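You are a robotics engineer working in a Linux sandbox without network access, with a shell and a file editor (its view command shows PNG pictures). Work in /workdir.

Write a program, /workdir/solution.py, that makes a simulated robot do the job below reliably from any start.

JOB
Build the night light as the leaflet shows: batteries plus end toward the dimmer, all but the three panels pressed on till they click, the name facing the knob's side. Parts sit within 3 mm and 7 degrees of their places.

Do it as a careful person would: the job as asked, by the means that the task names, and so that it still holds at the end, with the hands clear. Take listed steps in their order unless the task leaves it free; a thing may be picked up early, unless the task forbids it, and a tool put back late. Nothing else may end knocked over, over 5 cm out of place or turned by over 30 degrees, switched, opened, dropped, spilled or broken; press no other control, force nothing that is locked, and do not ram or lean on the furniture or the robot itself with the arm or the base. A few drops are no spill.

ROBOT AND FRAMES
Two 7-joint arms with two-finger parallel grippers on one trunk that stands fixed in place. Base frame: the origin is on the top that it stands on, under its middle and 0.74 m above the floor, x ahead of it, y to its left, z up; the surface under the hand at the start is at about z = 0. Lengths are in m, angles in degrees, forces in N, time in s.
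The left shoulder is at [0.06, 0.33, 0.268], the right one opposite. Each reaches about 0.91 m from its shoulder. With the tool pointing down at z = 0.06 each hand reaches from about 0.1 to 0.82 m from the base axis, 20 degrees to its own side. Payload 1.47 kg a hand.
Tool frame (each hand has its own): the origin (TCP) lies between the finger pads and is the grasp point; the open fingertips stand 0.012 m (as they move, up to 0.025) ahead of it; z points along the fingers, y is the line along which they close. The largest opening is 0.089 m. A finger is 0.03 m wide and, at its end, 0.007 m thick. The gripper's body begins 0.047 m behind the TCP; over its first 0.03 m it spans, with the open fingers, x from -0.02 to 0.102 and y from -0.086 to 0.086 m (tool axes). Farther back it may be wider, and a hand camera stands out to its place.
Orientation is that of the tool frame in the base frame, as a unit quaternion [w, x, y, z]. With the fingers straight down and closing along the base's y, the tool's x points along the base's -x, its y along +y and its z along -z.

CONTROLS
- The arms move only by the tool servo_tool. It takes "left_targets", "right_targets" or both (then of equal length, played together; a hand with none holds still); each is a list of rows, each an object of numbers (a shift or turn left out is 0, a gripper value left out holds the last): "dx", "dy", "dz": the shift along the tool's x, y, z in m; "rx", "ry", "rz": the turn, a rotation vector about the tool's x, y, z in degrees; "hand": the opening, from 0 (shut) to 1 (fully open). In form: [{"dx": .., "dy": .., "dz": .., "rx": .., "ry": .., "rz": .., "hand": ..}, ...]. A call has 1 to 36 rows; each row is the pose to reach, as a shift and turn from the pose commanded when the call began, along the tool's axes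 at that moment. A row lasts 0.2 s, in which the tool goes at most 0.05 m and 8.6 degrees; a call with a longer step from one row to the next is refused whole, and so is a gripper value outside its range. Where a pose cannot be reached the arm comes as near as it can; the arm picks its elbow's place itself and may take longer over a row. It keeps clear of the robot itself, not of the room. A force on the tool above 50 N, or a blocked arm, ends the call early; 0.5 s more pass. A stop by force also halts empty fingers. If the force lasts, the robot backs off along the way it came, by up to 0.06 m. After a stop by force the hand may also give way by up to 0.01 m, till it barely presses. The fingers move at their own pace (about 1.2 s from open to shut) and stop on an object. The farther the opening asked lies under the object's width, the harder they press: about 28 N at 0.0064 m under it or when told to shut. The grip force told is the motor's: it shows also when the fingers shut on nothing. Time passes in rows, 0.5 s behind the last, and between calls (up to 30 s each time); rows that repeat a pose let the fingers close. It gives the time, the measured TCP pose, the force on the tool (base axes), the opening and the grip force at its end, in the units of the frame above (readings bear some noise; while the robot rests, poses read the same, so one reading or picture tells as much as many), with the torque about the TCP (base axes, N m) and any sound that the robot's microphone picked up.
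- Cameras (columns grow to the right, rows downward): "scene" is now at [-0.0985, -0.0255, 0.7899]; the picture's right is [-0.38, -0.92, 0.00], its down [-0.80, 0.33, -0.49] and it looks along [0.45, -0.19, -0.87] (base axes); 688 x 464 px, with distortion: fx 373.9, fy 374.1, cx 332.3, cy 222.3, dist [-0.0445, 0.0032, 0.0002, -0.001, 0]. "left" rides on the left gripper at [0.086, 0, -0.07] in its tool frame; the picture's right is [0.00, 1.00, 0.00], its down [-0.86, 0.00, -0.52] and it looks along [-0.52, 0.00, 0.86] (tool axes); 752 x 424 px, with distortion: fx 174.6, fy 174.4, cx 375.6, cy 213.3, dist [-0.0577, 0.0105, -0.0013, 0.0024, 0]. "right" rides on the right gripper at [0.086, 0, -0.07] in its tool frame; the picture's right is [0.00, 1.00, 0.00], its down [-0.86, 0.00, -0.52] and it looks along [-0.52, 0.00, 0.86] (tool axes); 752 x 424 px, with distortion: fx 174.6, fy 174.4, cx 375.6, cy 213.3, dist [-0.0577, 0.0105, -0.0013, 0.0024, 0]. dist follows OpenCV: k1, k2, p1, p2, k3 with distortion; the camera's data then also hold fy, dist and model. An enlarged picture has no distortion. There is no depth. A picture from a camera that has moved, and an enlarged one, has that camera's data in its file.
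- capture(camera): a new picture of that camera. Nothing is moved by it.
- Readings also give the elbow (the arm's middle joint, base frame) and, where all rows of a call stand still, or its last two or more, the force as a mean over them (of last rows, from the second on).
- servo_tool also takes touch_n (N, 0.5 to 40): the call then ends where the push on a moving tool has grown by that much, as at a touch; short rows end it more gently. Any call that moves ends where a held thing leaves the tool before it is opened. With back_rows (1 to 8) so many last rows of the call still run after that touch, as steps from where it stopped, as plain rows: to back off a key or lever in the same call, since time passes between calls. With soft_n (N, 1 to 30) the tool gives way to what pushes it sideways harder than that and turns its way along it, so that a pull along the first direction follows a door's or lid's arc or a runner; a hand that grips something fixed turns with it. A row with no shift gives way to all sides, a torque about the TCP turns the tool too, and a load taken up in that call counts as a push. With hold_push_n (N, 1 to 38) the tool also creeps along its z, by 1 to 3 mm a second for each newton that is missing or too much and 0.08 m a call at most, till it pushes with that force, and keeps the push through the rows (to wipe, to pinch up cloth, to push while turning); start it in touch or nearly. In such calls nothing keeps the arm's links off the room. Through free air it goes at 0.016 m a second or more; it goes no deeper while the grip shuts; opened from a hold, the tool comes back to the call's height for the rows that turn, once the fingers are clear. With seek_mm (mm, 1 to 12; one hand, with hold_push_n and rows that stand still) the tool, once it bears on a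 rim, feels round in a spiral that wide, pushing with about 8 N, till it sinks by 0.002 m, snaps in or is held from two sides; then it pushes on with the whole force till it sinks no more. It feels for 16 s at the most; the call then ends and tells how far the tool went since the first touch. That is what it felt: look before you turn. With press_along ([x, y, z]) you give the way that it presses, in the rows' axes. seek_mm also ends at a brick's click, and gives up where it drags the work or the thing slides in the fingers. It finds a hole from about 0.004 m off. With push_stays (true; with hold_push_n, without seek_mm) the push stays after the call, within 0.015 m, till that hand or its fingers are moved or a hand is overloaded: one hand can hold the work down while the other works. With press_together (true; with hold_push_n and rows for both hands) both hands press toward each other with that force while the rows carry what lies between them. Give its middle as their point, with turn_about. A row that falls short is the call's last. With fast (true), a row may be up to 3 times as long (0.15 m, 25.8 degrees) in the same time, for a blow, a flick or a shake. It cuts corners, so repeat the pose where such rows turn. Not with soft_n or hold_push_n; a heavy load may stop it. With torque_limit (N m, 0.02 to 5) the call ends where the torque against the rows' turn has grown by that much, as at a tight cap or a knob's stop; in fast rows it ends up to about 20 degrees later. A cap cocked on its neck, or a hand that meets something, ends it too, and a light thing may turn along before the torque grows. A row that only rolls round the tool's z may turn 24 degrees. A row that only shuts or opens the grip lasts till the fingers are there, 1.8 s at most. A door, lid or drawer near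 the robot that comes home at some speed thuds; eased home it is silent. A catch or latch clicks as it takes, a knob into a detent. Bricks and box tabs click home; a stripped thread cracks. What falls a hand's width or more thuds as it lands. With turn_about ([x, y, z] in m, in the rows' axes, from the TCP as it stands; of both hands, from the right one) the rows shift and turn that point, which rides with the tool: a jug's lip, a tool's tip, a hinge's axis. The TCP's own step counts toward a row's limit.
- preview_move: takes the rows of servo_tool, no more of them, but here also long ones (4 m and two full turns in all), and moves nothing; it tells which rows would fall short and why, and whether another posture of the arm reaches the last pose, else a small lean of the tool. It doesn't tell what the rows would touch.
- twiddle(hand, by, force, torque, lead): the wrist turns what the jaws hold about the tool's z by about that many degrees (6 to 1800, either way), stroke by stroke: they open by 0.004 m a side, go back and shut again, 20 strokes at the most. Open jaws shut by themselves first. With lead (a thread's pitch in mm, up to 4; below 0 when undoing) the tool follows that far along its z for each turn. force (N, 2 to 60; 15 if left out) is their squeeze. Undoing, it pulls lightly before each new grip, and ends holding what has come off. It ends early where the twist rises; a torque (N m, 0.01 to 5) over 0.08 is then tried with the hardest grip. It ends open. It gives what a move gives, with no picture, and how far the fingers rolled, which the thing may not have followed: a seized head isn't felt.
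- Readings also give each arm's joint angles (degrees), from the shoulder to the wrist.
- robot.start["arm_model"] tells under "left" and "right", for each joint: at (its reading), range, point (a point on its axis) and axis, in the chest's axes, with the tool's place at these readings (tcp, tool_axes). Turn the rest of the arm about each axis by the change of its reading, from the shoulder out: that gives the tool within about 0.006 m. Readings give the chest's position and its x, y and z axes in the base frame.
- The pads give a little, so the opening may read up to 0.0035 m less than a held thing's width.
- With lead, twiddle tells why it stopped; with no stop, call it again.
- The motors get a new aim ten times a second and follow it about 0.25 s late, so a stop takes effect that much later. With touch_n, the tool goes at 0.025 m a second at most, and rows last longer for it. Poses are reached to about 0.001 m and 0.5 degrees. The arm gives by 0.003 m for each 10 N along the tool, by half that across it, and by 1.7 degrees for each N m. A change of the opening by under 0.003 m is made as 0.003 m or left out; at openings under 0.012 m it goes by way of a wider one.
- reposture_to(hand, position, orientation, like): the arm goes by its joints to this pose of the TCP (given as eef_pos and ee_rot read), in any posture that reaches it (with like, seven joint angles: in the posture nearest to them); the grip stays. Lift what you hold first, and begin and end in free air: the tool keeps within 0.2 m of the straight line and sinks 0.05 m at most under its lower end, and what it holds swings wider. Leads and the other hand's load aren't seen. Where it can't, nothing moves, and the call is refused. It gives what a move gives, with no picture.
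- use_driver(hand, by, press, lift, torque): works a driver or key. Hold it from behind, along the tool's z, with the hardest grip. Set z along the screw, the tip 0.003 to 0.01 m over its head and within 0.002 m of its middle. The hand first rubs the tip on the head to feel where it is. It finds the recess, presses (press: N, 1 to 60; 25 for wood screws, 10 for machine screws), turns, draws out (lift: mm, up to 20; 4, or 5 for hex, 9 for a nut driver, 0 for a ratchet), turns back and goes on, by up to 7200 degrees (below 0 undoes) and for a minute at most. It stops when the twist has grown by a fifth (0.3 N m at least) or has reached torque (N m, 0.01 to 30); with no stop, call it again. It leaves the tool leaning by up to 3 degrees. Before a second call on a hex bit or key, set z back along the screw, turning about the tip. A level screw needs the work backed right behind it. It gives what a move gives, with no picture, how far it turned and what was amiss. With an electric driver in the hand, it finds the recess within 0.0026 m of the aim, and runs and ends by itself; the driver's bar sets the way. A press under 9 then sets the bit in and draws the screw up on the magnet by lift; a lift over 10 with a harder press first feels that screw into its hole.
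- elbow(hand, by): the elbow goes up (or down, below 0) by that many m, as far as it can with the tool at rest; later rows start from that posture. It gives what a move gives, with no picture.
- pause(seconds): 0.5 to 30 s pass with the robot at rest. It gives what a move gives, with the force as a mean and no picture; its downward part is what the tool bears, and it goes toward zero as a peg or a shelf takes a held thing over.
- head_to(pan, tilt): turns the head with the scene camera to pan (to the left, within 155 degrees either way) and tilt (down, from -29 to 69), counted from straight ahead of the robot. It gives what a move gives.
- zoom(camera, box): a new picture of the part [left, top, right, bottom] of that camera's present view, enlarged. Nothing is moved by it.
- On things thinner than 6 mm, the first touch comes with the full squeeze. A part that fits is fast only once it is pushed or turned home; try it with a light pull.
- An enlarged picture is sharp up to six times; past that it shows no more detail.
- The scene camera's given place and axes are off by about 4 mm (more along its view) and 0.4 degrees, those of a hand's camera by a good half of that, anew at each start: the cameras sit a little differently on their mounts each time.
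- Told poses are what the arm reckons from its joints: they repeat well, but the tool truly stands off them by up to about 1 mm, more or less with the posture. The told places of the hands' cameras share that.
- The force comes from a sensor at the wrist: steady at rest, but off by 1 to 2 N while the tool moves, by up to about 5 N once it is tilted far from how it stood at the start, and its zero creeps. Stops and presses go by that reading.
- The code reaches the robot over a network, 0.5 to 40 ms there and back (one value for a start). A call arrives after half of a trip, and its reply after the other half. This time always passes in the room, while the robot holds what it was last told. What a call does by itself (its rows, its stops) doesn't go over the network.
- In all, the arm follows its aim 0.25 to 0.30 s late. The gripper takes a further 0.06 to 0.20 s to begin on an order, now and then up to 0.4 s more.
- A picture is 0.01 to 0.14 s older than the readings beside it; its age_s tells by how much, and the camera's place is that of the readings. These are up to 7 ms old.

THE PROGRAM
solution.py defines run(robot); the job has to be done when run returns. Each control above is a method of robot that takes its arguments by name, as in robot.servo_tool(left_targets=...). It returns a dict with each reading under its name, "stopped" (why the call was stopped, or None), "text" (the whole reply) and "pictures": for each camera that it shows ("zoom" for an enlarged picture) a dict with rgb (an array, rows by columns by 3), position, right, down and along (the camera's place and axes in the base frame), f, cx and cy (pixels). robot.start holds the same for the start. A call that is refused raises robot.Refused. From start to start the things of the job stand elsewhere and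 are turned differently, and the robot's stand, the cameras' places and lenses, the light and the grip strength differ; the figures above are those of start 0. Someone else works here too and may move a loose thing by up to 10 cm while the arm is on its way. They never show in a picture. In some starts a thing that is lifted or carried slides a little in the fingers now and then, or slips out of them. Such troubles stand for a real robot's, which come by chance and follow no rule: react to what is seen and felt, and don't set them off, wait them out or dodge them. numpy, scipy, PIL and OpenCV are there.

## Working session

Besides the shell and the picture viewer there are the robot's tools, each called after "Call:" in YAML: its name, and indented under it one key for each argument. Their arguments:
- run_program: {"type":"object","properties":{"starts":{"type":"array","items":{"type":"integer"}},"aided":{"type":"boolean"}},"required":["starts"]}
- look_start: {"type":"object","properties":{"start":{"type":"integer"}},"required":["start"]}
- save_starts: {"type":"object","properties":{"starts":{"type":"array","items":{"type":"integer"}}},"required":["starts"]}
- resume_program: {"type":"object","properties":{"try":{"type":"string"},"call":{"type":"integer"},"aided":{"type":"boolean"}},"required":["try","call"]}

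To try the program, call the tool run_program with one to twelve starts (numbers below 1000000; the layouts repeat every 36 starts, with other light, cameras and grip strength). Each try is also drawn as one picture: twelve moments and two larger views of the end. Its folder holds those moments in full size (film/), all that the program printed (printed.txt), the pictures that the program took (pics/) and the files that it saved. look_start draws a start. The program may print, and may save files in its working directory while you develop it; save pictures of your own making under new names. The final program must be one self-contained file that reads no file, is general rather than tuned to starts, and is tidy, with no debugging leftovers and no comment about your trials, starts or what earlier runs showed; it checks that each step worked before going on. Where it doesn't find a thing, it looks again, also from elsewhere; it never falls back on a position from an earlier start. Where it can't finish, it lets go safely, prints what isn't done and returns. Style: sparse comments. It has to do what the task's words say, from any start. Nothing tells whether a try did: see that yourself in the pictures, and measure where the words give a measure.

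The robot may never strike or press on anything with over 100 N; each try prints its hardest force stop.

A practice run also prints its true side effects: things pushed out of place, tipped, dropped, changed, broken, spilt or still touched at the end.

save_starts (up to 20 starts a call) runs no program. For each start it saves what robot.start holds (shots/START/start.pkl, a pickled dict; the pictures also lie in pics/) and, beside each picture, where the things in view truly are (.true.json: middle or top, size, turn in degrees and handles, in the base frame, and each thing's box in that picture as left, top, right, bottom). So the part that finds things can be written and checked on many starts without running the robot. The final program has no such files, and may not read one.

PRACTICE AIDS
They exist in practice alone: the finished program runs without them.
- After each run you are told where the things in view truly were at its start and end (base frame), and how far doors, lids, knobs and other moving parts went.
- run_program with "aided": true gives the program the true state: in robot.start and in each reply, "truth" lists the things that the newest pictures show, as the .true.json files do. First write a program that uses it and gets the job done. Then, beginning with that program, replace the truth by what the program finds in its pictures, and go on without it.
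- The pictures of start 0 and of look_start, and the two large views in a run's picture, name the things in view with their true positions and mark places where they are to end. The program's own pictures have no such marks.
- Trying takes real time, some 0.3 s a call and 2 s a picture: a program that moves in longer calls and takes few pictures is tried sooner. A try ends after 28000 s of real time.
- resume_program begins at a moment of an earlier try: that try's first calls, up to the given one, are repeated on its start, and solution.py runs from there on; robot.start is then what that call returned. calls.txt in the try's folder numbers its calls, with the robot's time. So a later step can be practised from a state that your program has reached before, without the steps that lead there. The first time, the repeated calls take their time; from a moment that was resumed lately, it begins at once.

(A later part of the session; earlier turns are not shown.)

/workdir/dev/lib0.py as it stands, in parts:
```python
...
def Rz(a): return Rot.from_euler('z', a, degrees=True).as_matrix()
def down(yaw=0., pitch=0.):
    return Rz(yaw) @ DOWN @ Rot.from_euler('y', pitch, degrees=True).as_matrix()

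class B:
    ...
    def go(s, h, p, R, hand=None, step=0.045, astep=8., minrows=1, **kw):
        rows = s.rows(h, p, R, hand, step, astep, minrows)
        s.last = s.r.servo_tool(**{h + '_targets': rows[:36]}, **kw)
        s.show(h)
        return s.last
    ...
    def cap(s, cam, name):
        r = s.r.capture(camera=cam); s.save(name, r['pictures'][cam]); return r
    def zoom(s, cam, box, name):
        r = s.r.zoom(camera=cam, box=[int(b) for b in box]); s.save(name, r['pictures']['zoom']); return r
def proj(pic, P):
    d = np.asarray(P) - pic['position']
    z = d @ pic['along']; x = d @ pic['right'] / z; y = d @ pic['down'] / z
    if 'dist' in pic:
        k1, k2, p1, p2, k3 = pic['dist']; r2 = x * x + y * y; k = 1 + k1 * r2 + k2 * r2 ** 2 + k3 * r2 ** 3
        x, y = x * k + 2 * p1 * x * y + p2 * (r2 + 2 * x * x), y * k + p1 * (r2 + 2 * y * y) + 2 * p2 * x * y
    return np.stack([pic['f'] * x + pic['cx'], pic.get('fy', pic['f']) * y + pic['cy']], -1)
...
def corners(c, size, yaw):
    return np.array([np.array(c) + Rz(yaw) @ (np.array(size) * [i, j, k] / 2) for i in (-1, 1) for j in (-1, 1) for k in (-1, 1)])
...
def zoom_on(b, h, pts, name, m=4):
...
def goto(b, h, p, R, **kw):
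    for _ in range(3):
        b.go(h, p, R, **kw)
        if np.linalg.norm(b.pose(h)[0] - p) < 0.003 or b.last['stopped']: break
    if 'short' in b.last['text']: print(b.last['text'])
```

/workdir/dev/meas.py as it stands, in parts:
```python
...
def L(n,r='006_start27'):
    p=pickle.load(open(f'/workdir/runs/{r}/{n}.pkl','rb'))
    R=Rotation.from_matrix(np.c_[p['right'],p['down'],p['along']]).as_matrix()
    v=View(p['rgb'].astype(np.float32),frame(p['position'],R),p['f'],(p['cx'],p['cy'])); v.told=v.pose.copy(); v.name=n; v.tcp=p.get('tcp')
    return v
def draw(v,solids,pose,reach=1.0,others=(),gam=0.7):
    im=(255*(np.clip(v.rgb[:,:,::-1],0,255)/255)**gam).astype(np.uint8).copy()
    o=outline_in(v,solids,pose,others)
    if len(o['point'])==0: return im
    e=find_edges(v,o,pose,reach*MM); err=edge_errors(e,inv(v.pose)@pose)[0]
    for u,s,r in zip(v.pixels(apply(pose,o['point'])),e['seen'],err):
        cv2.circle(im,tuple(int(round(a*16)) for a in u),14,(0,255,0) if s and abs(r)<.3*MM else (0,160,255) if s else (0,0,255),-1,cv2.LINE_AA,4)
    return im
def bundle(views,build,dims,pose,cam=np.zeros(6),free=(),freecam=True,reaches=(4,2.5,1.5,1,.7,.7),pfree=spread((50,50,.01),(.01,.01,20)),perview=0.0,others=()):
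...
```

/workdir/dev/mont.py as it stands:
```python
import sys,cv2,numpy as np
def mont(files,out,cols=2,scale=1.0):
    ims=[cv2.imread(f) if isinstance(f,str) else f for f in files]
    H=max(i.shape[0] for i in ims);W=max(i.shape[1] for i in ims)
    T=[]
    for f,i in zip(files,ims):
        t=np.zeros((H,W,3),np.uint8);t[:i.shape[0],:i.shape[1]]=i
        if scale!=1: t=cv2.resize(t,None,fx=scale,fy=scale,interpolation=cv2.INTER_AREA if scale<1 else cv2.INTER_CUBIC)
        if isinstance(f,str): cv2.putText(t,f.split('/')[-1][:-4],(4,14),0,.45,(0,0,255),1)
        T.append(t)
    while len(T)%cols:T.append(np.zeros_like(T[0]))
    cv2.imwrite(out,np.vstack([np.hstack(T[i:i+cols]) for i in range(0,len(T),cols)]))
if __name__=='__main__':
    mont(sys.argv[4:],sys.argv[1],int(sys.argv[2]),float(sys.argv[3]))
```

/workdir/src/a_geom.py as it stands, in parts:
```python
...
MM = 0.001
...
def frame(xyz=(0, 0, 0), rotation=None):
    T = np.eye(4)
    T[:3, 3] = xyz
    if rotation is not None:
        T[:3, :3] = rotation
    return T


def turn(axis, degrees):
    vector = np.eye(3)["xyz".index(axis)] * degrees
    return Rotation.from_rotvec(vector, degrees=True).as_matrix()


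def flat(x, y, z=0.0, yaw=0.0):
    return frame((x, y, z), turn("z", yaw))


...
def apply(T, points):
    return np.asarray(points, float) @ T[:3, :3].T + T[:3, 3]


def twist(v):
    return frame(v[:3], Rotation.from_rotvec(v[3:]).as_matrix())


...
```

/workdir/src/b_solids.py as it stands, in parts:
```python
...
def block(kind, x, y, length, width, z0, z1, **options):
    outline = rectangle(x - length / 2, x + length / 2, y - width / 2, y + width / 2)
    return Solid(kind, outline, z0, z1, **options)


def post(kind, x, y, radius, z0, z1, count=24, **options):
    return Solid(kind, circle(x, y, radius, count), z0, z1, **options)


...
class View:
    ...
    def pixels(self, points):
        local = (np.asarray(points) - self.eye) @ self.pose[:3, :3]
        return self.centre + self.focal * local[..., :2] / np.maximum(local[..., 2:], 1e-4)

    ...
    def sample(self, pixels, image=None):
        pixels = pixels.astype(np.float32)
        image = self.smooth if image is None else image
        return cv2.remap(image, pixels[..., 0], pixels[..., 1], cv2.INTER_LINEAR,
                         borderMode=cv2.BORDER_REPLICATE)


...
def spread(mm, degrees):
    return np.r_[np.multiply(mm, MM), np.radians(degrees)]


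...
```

View /workdir/pics/m.png

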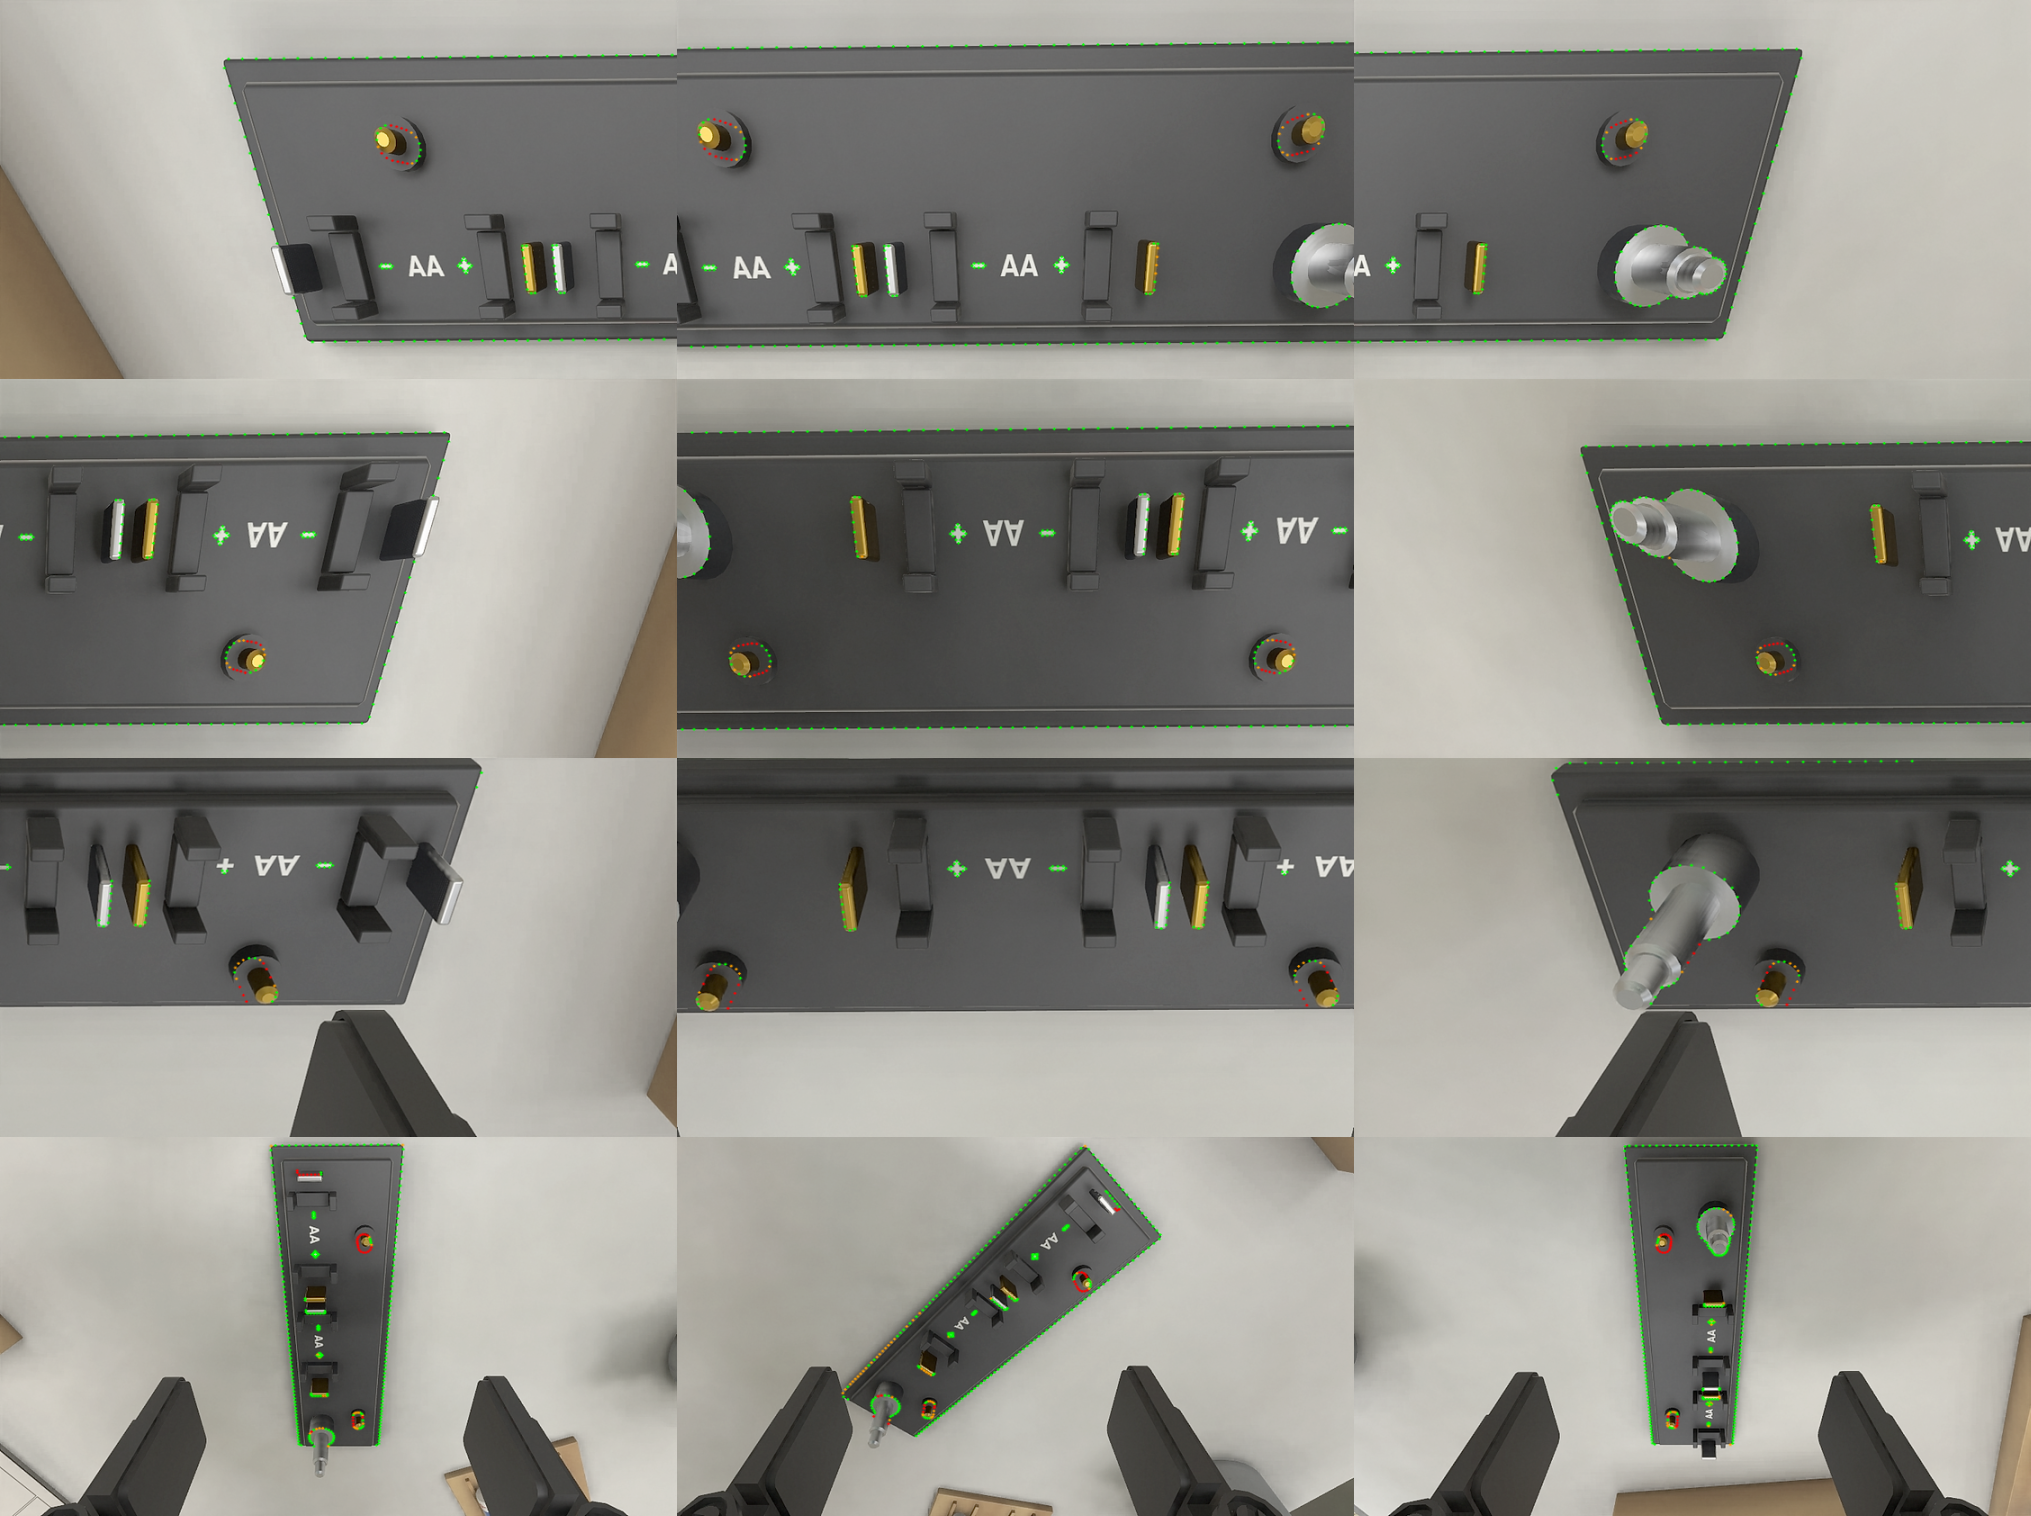

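```bash
cd /workdir/dev; cat >> meas.py <<'E'
def wire(v,solids,pose,sc=1,im=None,col=(0,255,0),gam=0.55):
    if im is None: im=cv2.resize((255*(np.clip(v.rgb[:,:,::-1],0,255)/255)**gam).astype(np.uint8),None,fx=sc,fy=sc,interpolation=cv2.INTER_CUBIC)
    for s in solids:
        u=(v.pixels(apply(pose,s.corners))+.5)*sc-.5; n=len(u)//2; U=[tuple(int(round(a*16)) for a in p) for p in np.clip(u,-5000,5000)]
        for i in range(n):
            for a,b in((i,(i+1)%n),(n+i,n+(i+1)%n))+(((i,n+i),) if n<12 else ()): cv2.line(im,U[a],U[b],col,1,cv2.LINE_AA,4)
    return im
E
cat > m_base.py <<'E'
from meas import *
from mont import mont
def build(d):
    S=[block('black',0,0,d['L'],d['W'],d['z0'],d['h1'],pitch=3),block('black',0,0,189,49.5,d['h1'],d['h2'],edges=False)]
    for x in(d['p1'],d['p2']):
        S+=[post('black',x,d['py'],5,d['h2'],d['h2']+2.5,12,edges=False),post('brass',x,d['py'],d['pr'],d['ph']-.3,d['ph'],16)]
    for k,kind in(('c1','steel'),('c2','brass'),('c3','steel'),('c4','brass')):
        S+=[block(kind,d[k],d['by'],d['ct'],d['cw'],d['ch']-0.3,d['ch'],pitch=1.5)]
    for x in(d['t1'],d['t2']):
        z=d['h2']
        S+=[block('print',x-d['tp'],d['ty'],3,.9,z,z+.05,pitch=1),block('print',x+d['tp'],d['ty'],3.3,.9,z,z+.05,pitch=1),block('print',x+d['tp'],d['ty'],.9,3.3,z,z+.05,pitch=1)]
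        for c in(-18,18):
            S+=[block('black',x+c,d['by']+s*9.5,6.5,3,z,z+14,edges=False) for s in(-1,1)]
    S+=[post('black',d['dx'],d['dy'],8,d['h2'],d['d1']-.3,edges=False),post('steel',d['dx'],d['dy'],d['r1'],d['d1']-.3,d['d1']),post('steel',d['dx'],d['dy'],d['r2'],d['d1'],d['d2']),post('steel',d['dx'],d['dy'],d['r3'],d['d2'],d['d3'])]
    return S
d=dict(L=196,W=58,z0=0,h1=5,h2=10.5,p1=-58.5,p2=58.5,py=12.5,pr=2.3,ph=22,c1=-88,c2=-32.2,c3=-25.8,c4=29.8,by=-11,ct=2,cw=10,ch=24,t1=-60,t2=2,tp=9.5,ty=-11,dx=68,dy=-11,d1=22.5,d2=41,d3=48,r1=8,r2=4.5,r3=3)
V=[L(f'base{k}') for k in(0,1,2,3,4,5,6,9,10)]+[L(f'base{k}_{j}') for k in(0,5,6) for j in range(3)]+[L(f'base{k}_{j}','005_start27') for k in(0,1) for j in range(3)]
pose,cam,_=bundle(V,build,d,flat(.247,-.062,0,77))
pose,cam,d=bundle(V,build,d,pose,cam,free=[k for k in d if k not in('z0',)],reaches=(1.5,1.5,1,1,.7,.7),perview=.1)
print(repr(cam))
Wf=[block('black',x+c,-11+s*8.9,6,3,10.5,24) for x in(-60,2) for c in(-18,18) for s in(-1,1)]+[block('black',x+c,-11,6,14.8,10.5,12.5) for x in(-60,2) for c in(-18,18)]+[post('black',x,12.5,r,a,b) for x in(-58.5,58.5) for r,a,b in((4.5,10.5,14),(2.25,14,22))]+[post('black',68,-11,r,a,b) for r,a,b in((4.5,23,41),(3,41,52))]+[block('black',0,0,189,49.6,5,10.5)]
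mont([wire(V[i],Wf,pose,1.35) for i in(13,16,17,22,3,8)],'/workdir/pics/m.png',2,1)
E
python3 m_base.py
```

```text
pose [246.75 -62.7   -0.  ] 77.06 cam [ 1.3  -0.46  2.07] [ 0.03 -0.11  0.13]
rms [[0.12 0.17 0.16 0.16 0.14 0.1  0.18 0.14 0.28 0.14 0.12 0.11 0.09 0.09 0.09 0.19 0.18 0.17 0.12 0.11 0.13 0.2  0.18 0.12]
 [0.87 0.91 0.91 0.96 0.89 0.92 0.88 0.92 0.9  0.93 0.91 0.93 0.93 0.9  0.93 0.86 0.8  0.87 0.91 0.89 0.92 0.76 0.76 0.81]]
{}
pose [246.78 -62.66  -0.  ] 77.02 cam [ 1.48 -0.68  2.5 ] [ 0.03 -0.17  0.15]
rms [[0.05 0.11 0.09 0.1  0.11 0.06 0.09 0.12 0.11 0.07 0.06 0.04 0.07 0.08 0.06 0.1  0.09 0.07 0.07 0.06 0.04 0.09 0.09 0.08]
 [0.97 0.98 0.97 0.98 0.93 0.97 0.96 0.98 0.97 0.97 0.98 1.   0.97 0.99 0.99 1.   1.   0.96 0.98 0.98 1.   0.89 0.83 0.88]]
pv [[ 0.03 -0.01  0.12 -0.13 -0.08  0.08  0.03 -0.08 -0.32  0.02  0.03  0.04  0.09  0.07  0.05  0.02  0.01  0.08  0.02  0.04  0.1  -0.19 -0.03  0.02]
 [ 0.26  0.01  0.05  0.05  0.08  0.05 -0.15  0.06 -0.21 -0.03  0.04  0.04  0.16  0.08  0.04 -0.12 -0.16 -0.12  0.1   0.03  0.06 -0.07 -0.2  -0.06]
 [ 0.05  0.04 -0.03 -0.   -0.02 -0.06 -0.05 -0.    0.12  0.06  0.09  0.05 -0.08 -0.05 -0.02  0.01 -0.04 -0.1  -0.01  0.04  0.04 -0.05  0.02  0.02]]
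{'L': (195.83, 0.12), 'W': (57.9, 0.05), 'h1': (4.42, 0.18), 'h2': (10.4, 0.12), 'p1': (-59.92, 0.06), 'p2': (60.0, 0.06), 'py': (13.02, 0.03), 'pr': (2.15, 0.02), 'ph': (20.23, 0.13), 'c1': (-87.89, 0.07), 'c2': (-32.47, 0.05), 'c3': (-25.79, 0.05), 'c4': (29.5, 0.05), 'by': (-11.12, 0.04), 'ct': (1.62, 0.03), 'cw': (9.62, 0.08), 'ch': (23.77, 0.13), 't1': (-60.19, 0.06), 't2': (1.8, 0.05), 'tp': (9.53, 0.03), 'ty': (-10.92, 0.02), 'dx': (68.0, 0.06), 'dy': (-11.02, 0.03), 'd1': (22.32, 0.14), 'd2': (40.8, 0.25), 'd3': (47.99, 0.26), 'r1': (8.02, 0.03), 'r2': (4.47, 0.05), 'r3': (3.04, 0.07)}
array([ 0., -0.,  0.,  0., -0.,  0.])
```

View /workdir/pics/m.png

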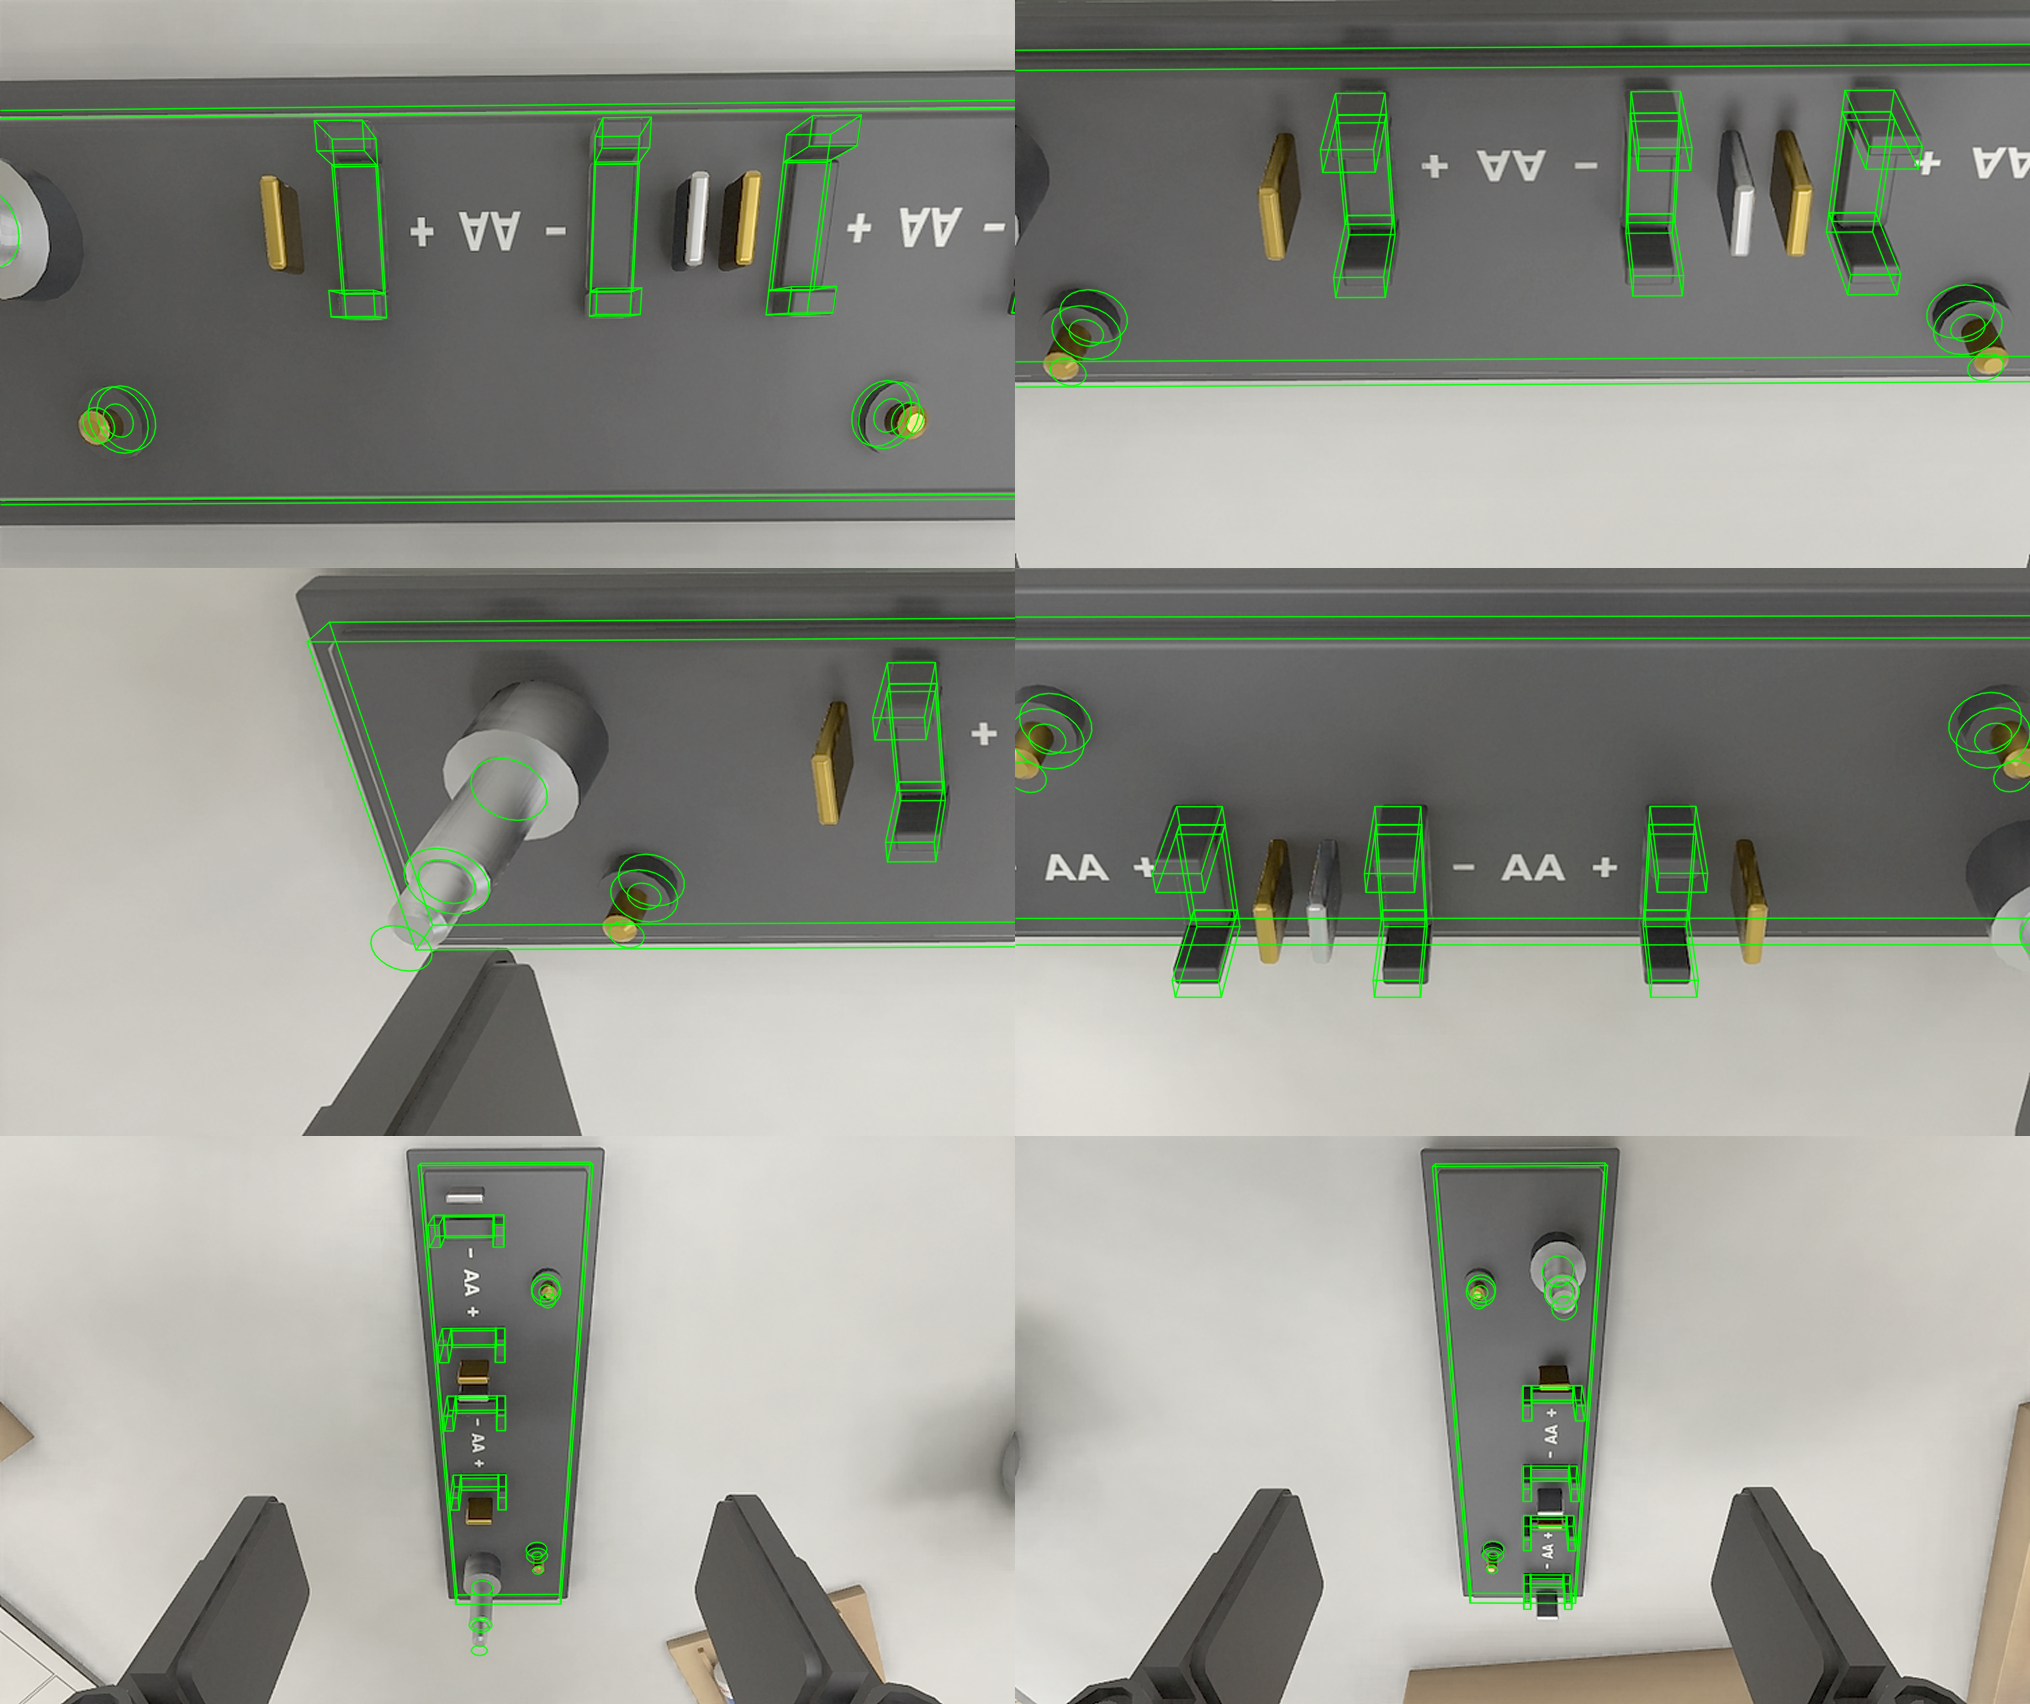

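```bash
cd /workdir/dev
cat > m_rest.py <<'E'
from meas import *
from mont import mont
camL=spread((1.48,-.68,2.5),(.03,-.17,.15))
AX=frame((0,0,0),turn('y',90))
def bat(d):
    P=frame((0,0,d['z']*MM))@AX
    return [post('cell',0,0,d['r'],-d['h'],d['m'],place=P,count=32),post('white',0,0,d['r'],d['m'],d['h'],place=P,count=32),post('skip',0,0,2.5,d['h'],d['h']+1.3,place=P,edges=False)]
out=[]
V=[L(f'bat{k}') for k in range(4)]; board=[([block('wood',0,0,90,100,0,6,edges=False)],flat(.137,.127,0,-76))]
for c in((.114,.121),(.162,.133)):
    d=dict(z=13,r=7,h=24,m=10)
    p,_,_=bundle(V,bat,d,flat(*c,0,-76),camL,freecam=False,others=board)
    p,_,d=bundle(V,bat,d,p,camL,free=list(d),freecam=False,others=board,reaches=(1.5,1,1,.7))
out+=[draw(v,bat(d),p,others=board) for v in (V[1],V[3])]
def strip(d):
    return [block('white',0,0,d['L'],d['W'],0,d['h'])]+[block('led',d['x0']+i*d['p'],0,d['a'],d['a'],d['h'],d['h']+d['t'],pitch=1.5) for i in range(-5,6)]
V=[L(f'strip{k}') for k in range(4)]; d=dict(L=156,W=14,h=13.2,x0=0,p=14,a=4.5,t=.6)
p,_,_=bundle(V,strip,d,flat(.392,.267,0,42),camL,freecam=False)
p,_,d=bundle(V,strip,d,p,camL,free=['h','p','a'],freecam=False,reaches=(1.5,1,1,.7))
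out+=[wire(v,strip(d),p) for v in(V[0],V[1])]
def knob(d):
    return [post('black',0,0,d['r1'],0,d['h1']),post('steel',0,0,d['r2'],d['h1'],d['h2'])]
V=[L(f'knob{k}') for k in range(3)]; d=dict(r1=10.7,r2=10.5,h1=7,h2=17)
p,_,_=bundle(V,knob,d,flat(.188,.361,0,0),camL,freecam=False,pfree=spread((9,9,.01),(.01,.01,.01)))
p,_,d=bundle(V,knob,d,p,camL,free=['r1','r2','h1'],freecam=False,reaches=(1.5,1,1,.7),pfree=spread((9,9,.01),(.01,.01,.01)))
out+=[wire(V[0],knob(d),p)]
def cover(d):
    h=d['h']
    return [block('wood',0,0,d['L'],d['W'],0,h,pitch=3)]+[block('hole',d['x%d'%i],d['y'],d['l%d'%i],d['w'],h,h+.02,pitch=1.5) for i in range(3)]+[post('hole',d['hx'],d['hy'],d['r'],h,h+.02)]
V=[L(f'cover{k}') for k in range(4)]+[L('stand3')][:0]; d=dict(L=196,W=58,h=36,x0=-64,x1=0,x2=64,l0=27.5,l1=51.5,l2=19.5,y=13,w=5,hx=68,hy=-11,r=5.5)
p,camR,_=bundle(V,cover,d,flat(.24,-.252,0,-6))
p,camR,d=bundle(V,cover,d,p,camR,free=[k for k in d if k!='h'],reaches=(1,1,.7,.7))
out+=[draw(v,cover(d),p,.7) for v in (V[1],V[2],V[3])]
mont(out,'/workdir/pics/m.png',3,.9)
ims=[]
for n,c,hw,top in(('pink',(.464,-.131),.03,.095),('yell',(.471,-.206),.03,.095),('blue',(.48,-.3),.042,.12)):
  for vn in (n+'2','stand0'):
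    v=L(vn); v.pose=v.told@twist(camR); res=.00025; xs=np.arange(-hw,hw,res); zs=np.arange(.12,.005,-res); X,Z=np.meshgrid(xs,zs)
    im=v.sample(v.pixels(apply(flat(*c,0,-84),np.stack([X,0*X-.002,Z],-1))),v.rgb)[:,:,::-1].clip(0,255).astype(np.uint8).copy()
    for x in range(-40,41,10):
        i=int(round((x*MM+hw)/res))
        if 0<=i<im.shape[1]: im[::5,i]=(0,255,0)
    for z in range(10,120,10):
        i=int(round((.12-z*MM)/res)); im[i,::5]=(0,255,0); cv2.putText(im,str(z),(0,i),0,.35,(0,0,255))
    ims.append(im)
cv2.imwrite('/workdir/pics/m2.png',np.hstack(ims))
E
python3 m_rest.py
```

```text
pose [113.82 120.11  -0.  ] -76.12 cam [ 1.48 -0.68  2.5 ] [ 0.03 -0.17  0.15]
rms [[0.12 0.16 0.18 0.14]
 [0.84 0.37 0.9  0.44]]
{}
pose [113.58 120.1   -0.  ] -76.41 cam [ 1.48 -0.68  2.5 ] [ 0.03 -0.17  0.15]
rms [[0.13 0.17 0.18 0.18]
 [0.93 0.99 0.98 0.73]]
{'z': (11.0, 0.1), 'r': (6.98, 0.04), 'h': (24.39, 0.06), 'm': (10.24, 0.08)}
pose [161.45 131.67  -0.  ] -76.63 cam [ 1.48 -0.68  2.5 ] [ 0.03 -0.17  0.15]
rms [[0.13 0.17 0.17 0.17]
 [0.59 0.39 1.   0.49]]
{}
pose [162.06 131.92  -0.  ] -76.62 cam [ 1.48 -0.68  2.5 ] [ 0.03 -0.17  0.15]
rms [[0.15 0.15 0.14 0.18]
 [0.93 0.94 0.99 0.87]]
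{'z': (10.93, 0.11), 'r': (6.95, 0.04), 'h': (24.42, 0.05), 'm': (10.25, 0.07)}
pose [391.89 265.68  -0.  ] 42.38 cam [ 1.48 -0.68  2.5 ] [ 0.03 -0.17  0.15]
rms [[0.1  0.18 0.13 0.13]
 [0.73 0.12 0.82 0.48]]
{}
pose [392.1  265.86  -0.  ] 42.38 cam [ 1.48 -0.68  2.5 ] [ 0.03 -0.17  0.15]
rms [[0.08 0.11 0.08 0.09]
 [1.   1.   1.   1.  ]]
{'h': (11.05, 0.07), 'p': (14.01, 0.01), 'a': (4.35, 0.04)}
pose [189.14 359.8    0.  ] 0.0 cam [ 1.48 -0.68  2.5 ] [ 0.03 -0.17  0.15]
rms [[0.13 0.17 0.17]
 [0.82 1.   1.  ]]
{}
pose [189.41 359.42   0.  ] 0.0 cam [ 1.48 -0.68  2.5 ] [ 0.03 -0.17  0.15]
rms [[0.12 0.12 0.14]
 [1.   1.   1.  ]]
{'r1': (10.59, 0.13), 'r2': (10.53, 0.39), 'h1': (8.26, 0.88)}
pose [ 238.67 -252.76    0.  ] -5.97 cam [-0.33  0.17 -1.75] [-0.09  0.14  0.27]
rms [[0.12 0.1  0.09 0.11]
 [1.   0.97 0.95 0.91]]
{}
pose [ 238.59 -252.89    0.  ] -5.96 cam [-0.31  0.46 -1.47] [-0.02  0.1   0.24]
rms [[0.14 0.1  0.07 0.12]
 [1.   0.97 1.   0.95]]
{'L': (195.41, 0.1), 'W': (57.8, 0.04), 'x0': (-63.89, 0.1), 'x1': (0.04, 0.1), 'x2': (63.96, 0.11), 'l0': (27.5, 0.17), 'l1': (51.39, 0.18), 'l2': (19.26, 0.2), 'y': (13.01, 0.03), 'w': (4.96, 0.04), 'hx': (68.0, 0.09), 'hy': (-11.09, 0.08), 'r': (5.68, 0.05)}
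```

View /workdir/pics/m.png

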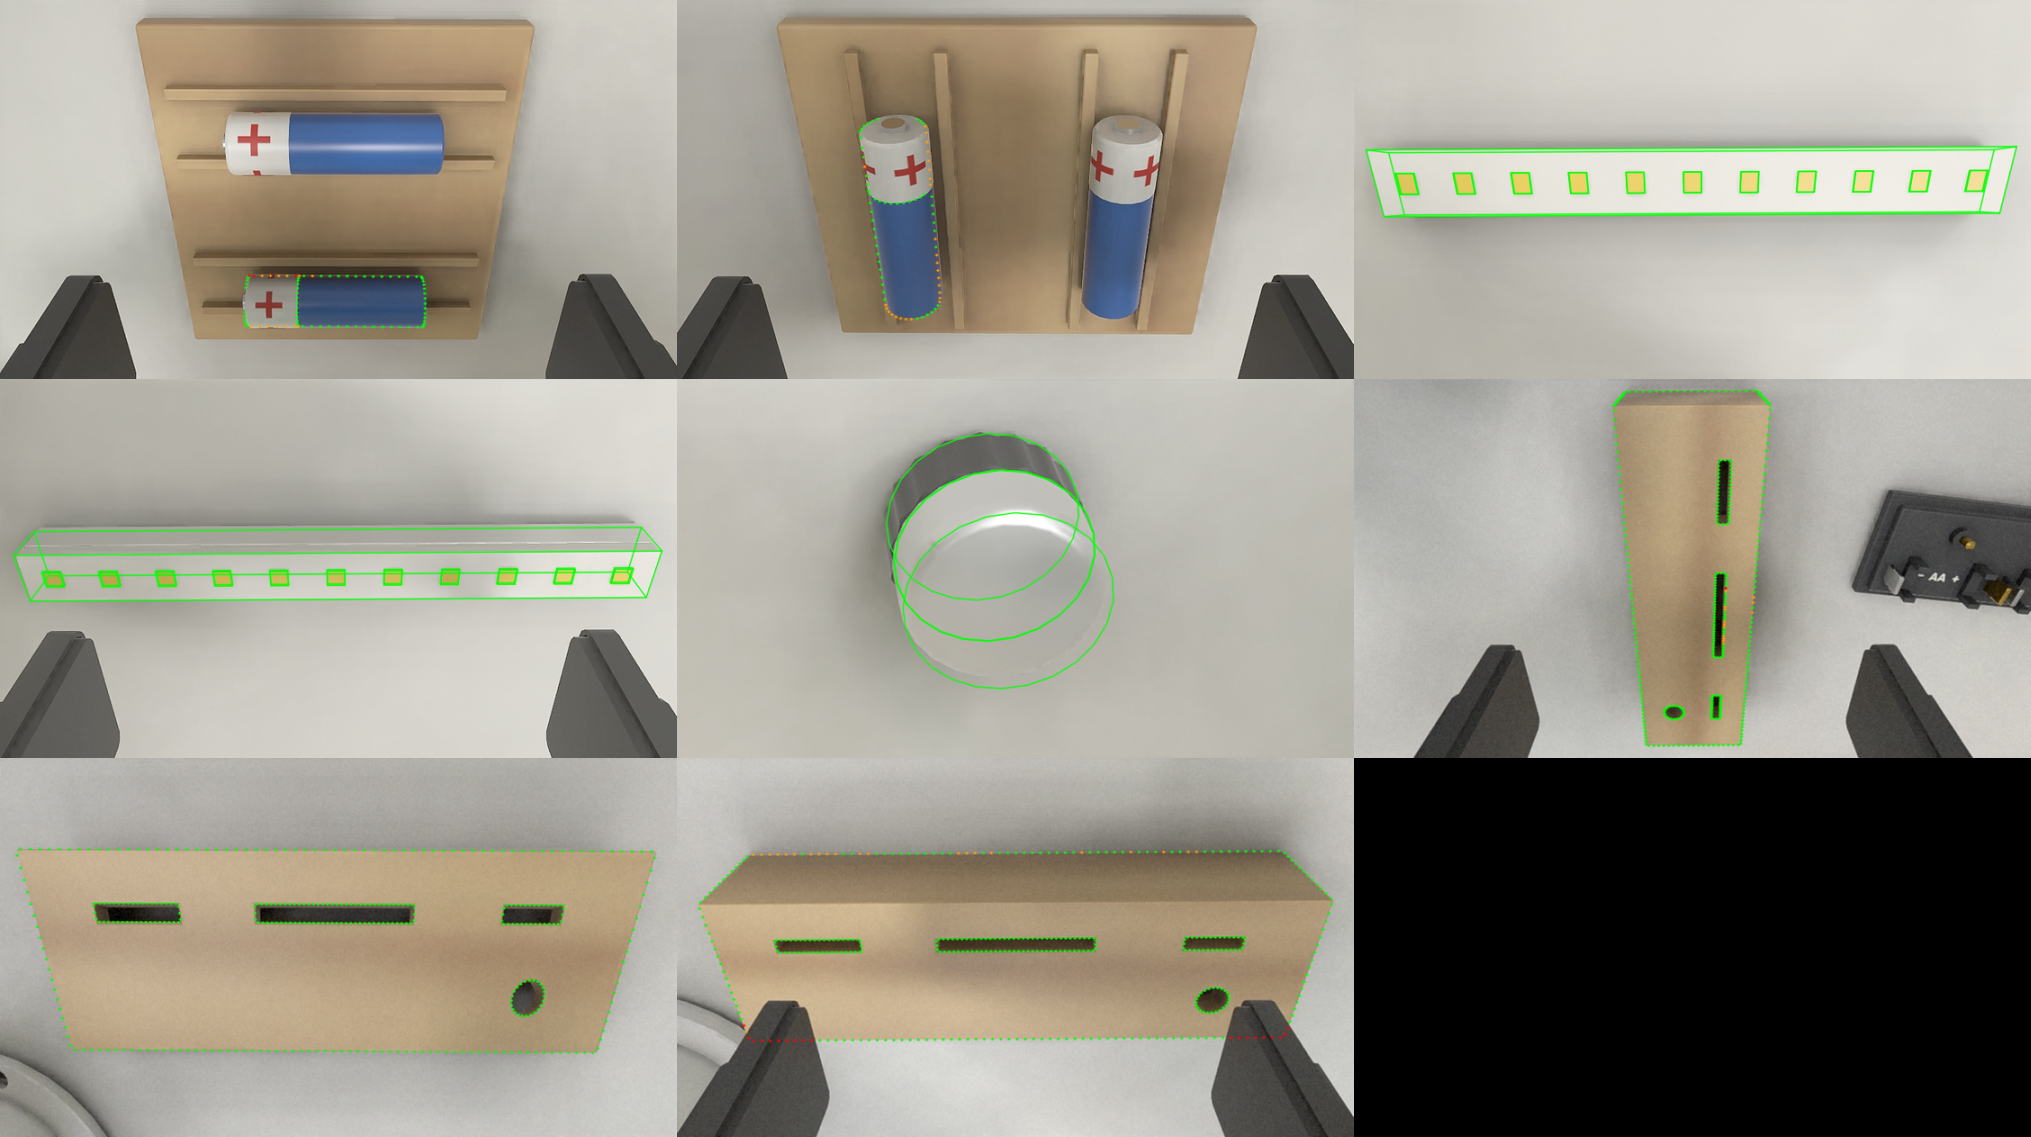

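View /workdir/pics/m2.png

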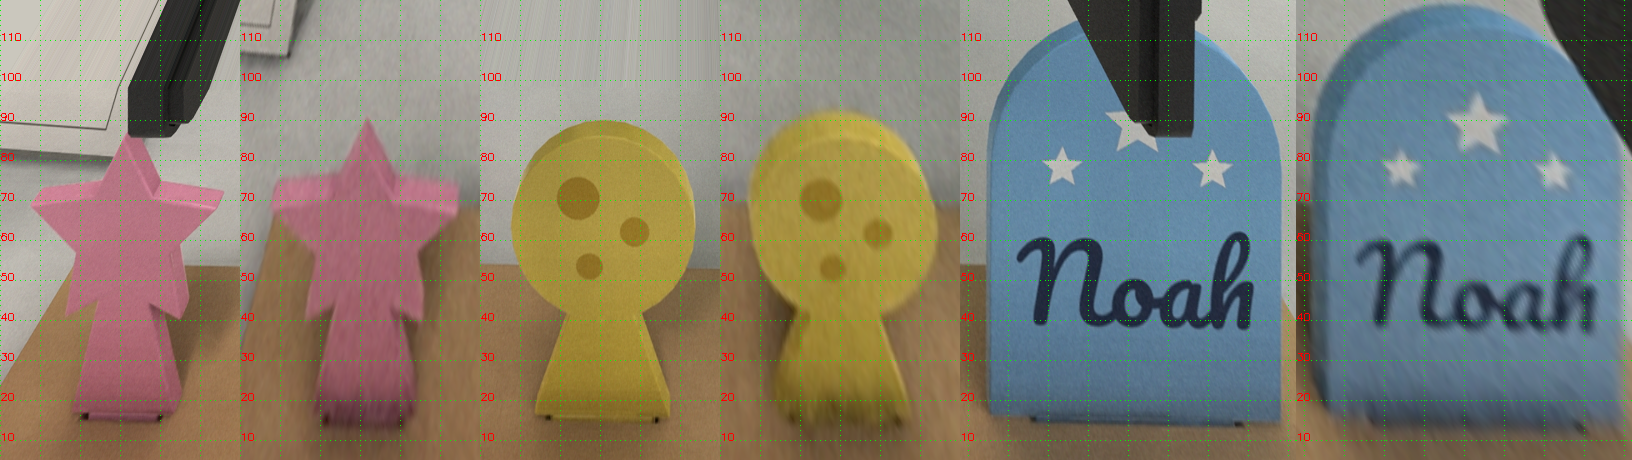

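```bash
cd /workdir
cat dev/lib0.py > solution.py; cat >> solution.py <<'E'

def run(robot):
    b = B(robot)
    goto(b, 'right', [0.25, -0.55, 0.3], down(0))
    goto(b, 'left', [0.36, 0.08, 0.12], down(0))
    def rd(tag):
        L = b.last; print(tag, L['time'], L['left_eef_pos'], L['left_ee_rot'], L['left_ft_force'], L['left_opening'], L['stopped'])
    for i in range(2):
        b.last = robot.pause(seconds=0.5); rd('pause')
    r = robot.zoom(camera='left', box=[300, 200, 450, 300]); print(r.keys())
    for ax in ('dx', 'dy', 'dz'):
        for d in (.0003, .0003, .0003, .0003, -.0003, -.0003, -.0003, -.0003, .002, -.002):
            b.last = robot.servo_tool(left_targets=[{ax: d}]); rd(f'{ax} {d}')
    for d in (.2, .2, .2, -.2, -.2, -.2):
        b.last = robot.servo_tool(left_targets=[{'rz': d}]); rd(f'rz {d}')
    for hnd in (.75, .5, .3, .15, .05, 0):
        b.last = robot.servo_tool(left_targets=[{'hand': hnd}]); rd(f'hand {hnd}')
    goto(b, 'left', [0.36, 0.08, 0.04], down(0))
    b.go('left', [0.36, 0.08, 0.015], down(0), step=.002, touch_n=3); print(b.last['text'])
    b.last = robot.pause(seconds=0.5); rd('pause')
    b.last = robot.servo_tool(left_targets=[{'dz': .001}]); rd('down 1')
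    b.last = robot.servo_tool(left_targets=[{'dz': .001}]); rd('down 1')
    b.last = robot.servo_tool(left_targets=[{'dz': -.04}]); rd('up')
    P = np.array([0.247, -0.062, 0]) + Rz(77) @ [0, .012, 0]
    goto(b, 'left', P + [0, 0, .08], down(77))
    goto(b, 'left', P + [0, 0, .048], down(77))
    b.go('left', P + [0, 0, .025], down(77), step=.002, touch_n=3)
    b.last = robot.pause(seconds=0.5); rd('pause')
    b.last = robot.servo_tool(left_targets=[{'dz': -.04}]); rd('up')
    goto(b, 'left', [0.3, 0.05, 0.2], down(0), hand=0.25)
    goto(b, 'right', [0.3, -0.25, 0.26], down(0))
    goto(b, 'right', [0.3, -0.17, 0.24], down(90))
    for k, (yaw, hnd) in enumerate([(0, .25), (90, .25), (90, 1.), (180, 1.)]):
        goto(b, 'left', [0.3, 0.05, 0.2], down(yaw), hand=hnd, minrows=8)
        robot.head_to(pan=5, tilt=50)
        r = b.cap('right', f'g{k}'); 
        pic = b.cap('scene', f'sc{k}')['pictures']['scene']; u = proj(pic, [0.3, .05, .25])
        b.zoom('scene', [u[0] - 110, u[1] - 75, u[0] + 110, u[1] + 75], f'gz{k}')
        zoom_on(b, 'right', corners([.3, .05, .21], [.1, .1, .08], 0), f'gr{k}')
        print(b.last['left_eef_pos'], b.last['left_ee_rot'], b.last['left_joint angles'], b.last['right_joint angles'])
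    r = robot.preview_move(left_targets=[{'dx': .3, 'dy': -.3}, {'dx': .3, 'dy': -.3, 'rz': -170}, {'dx': -.28, 'dy': .1, 'dz': .15}])
    print(r)
E
```

```text
(no output)
```

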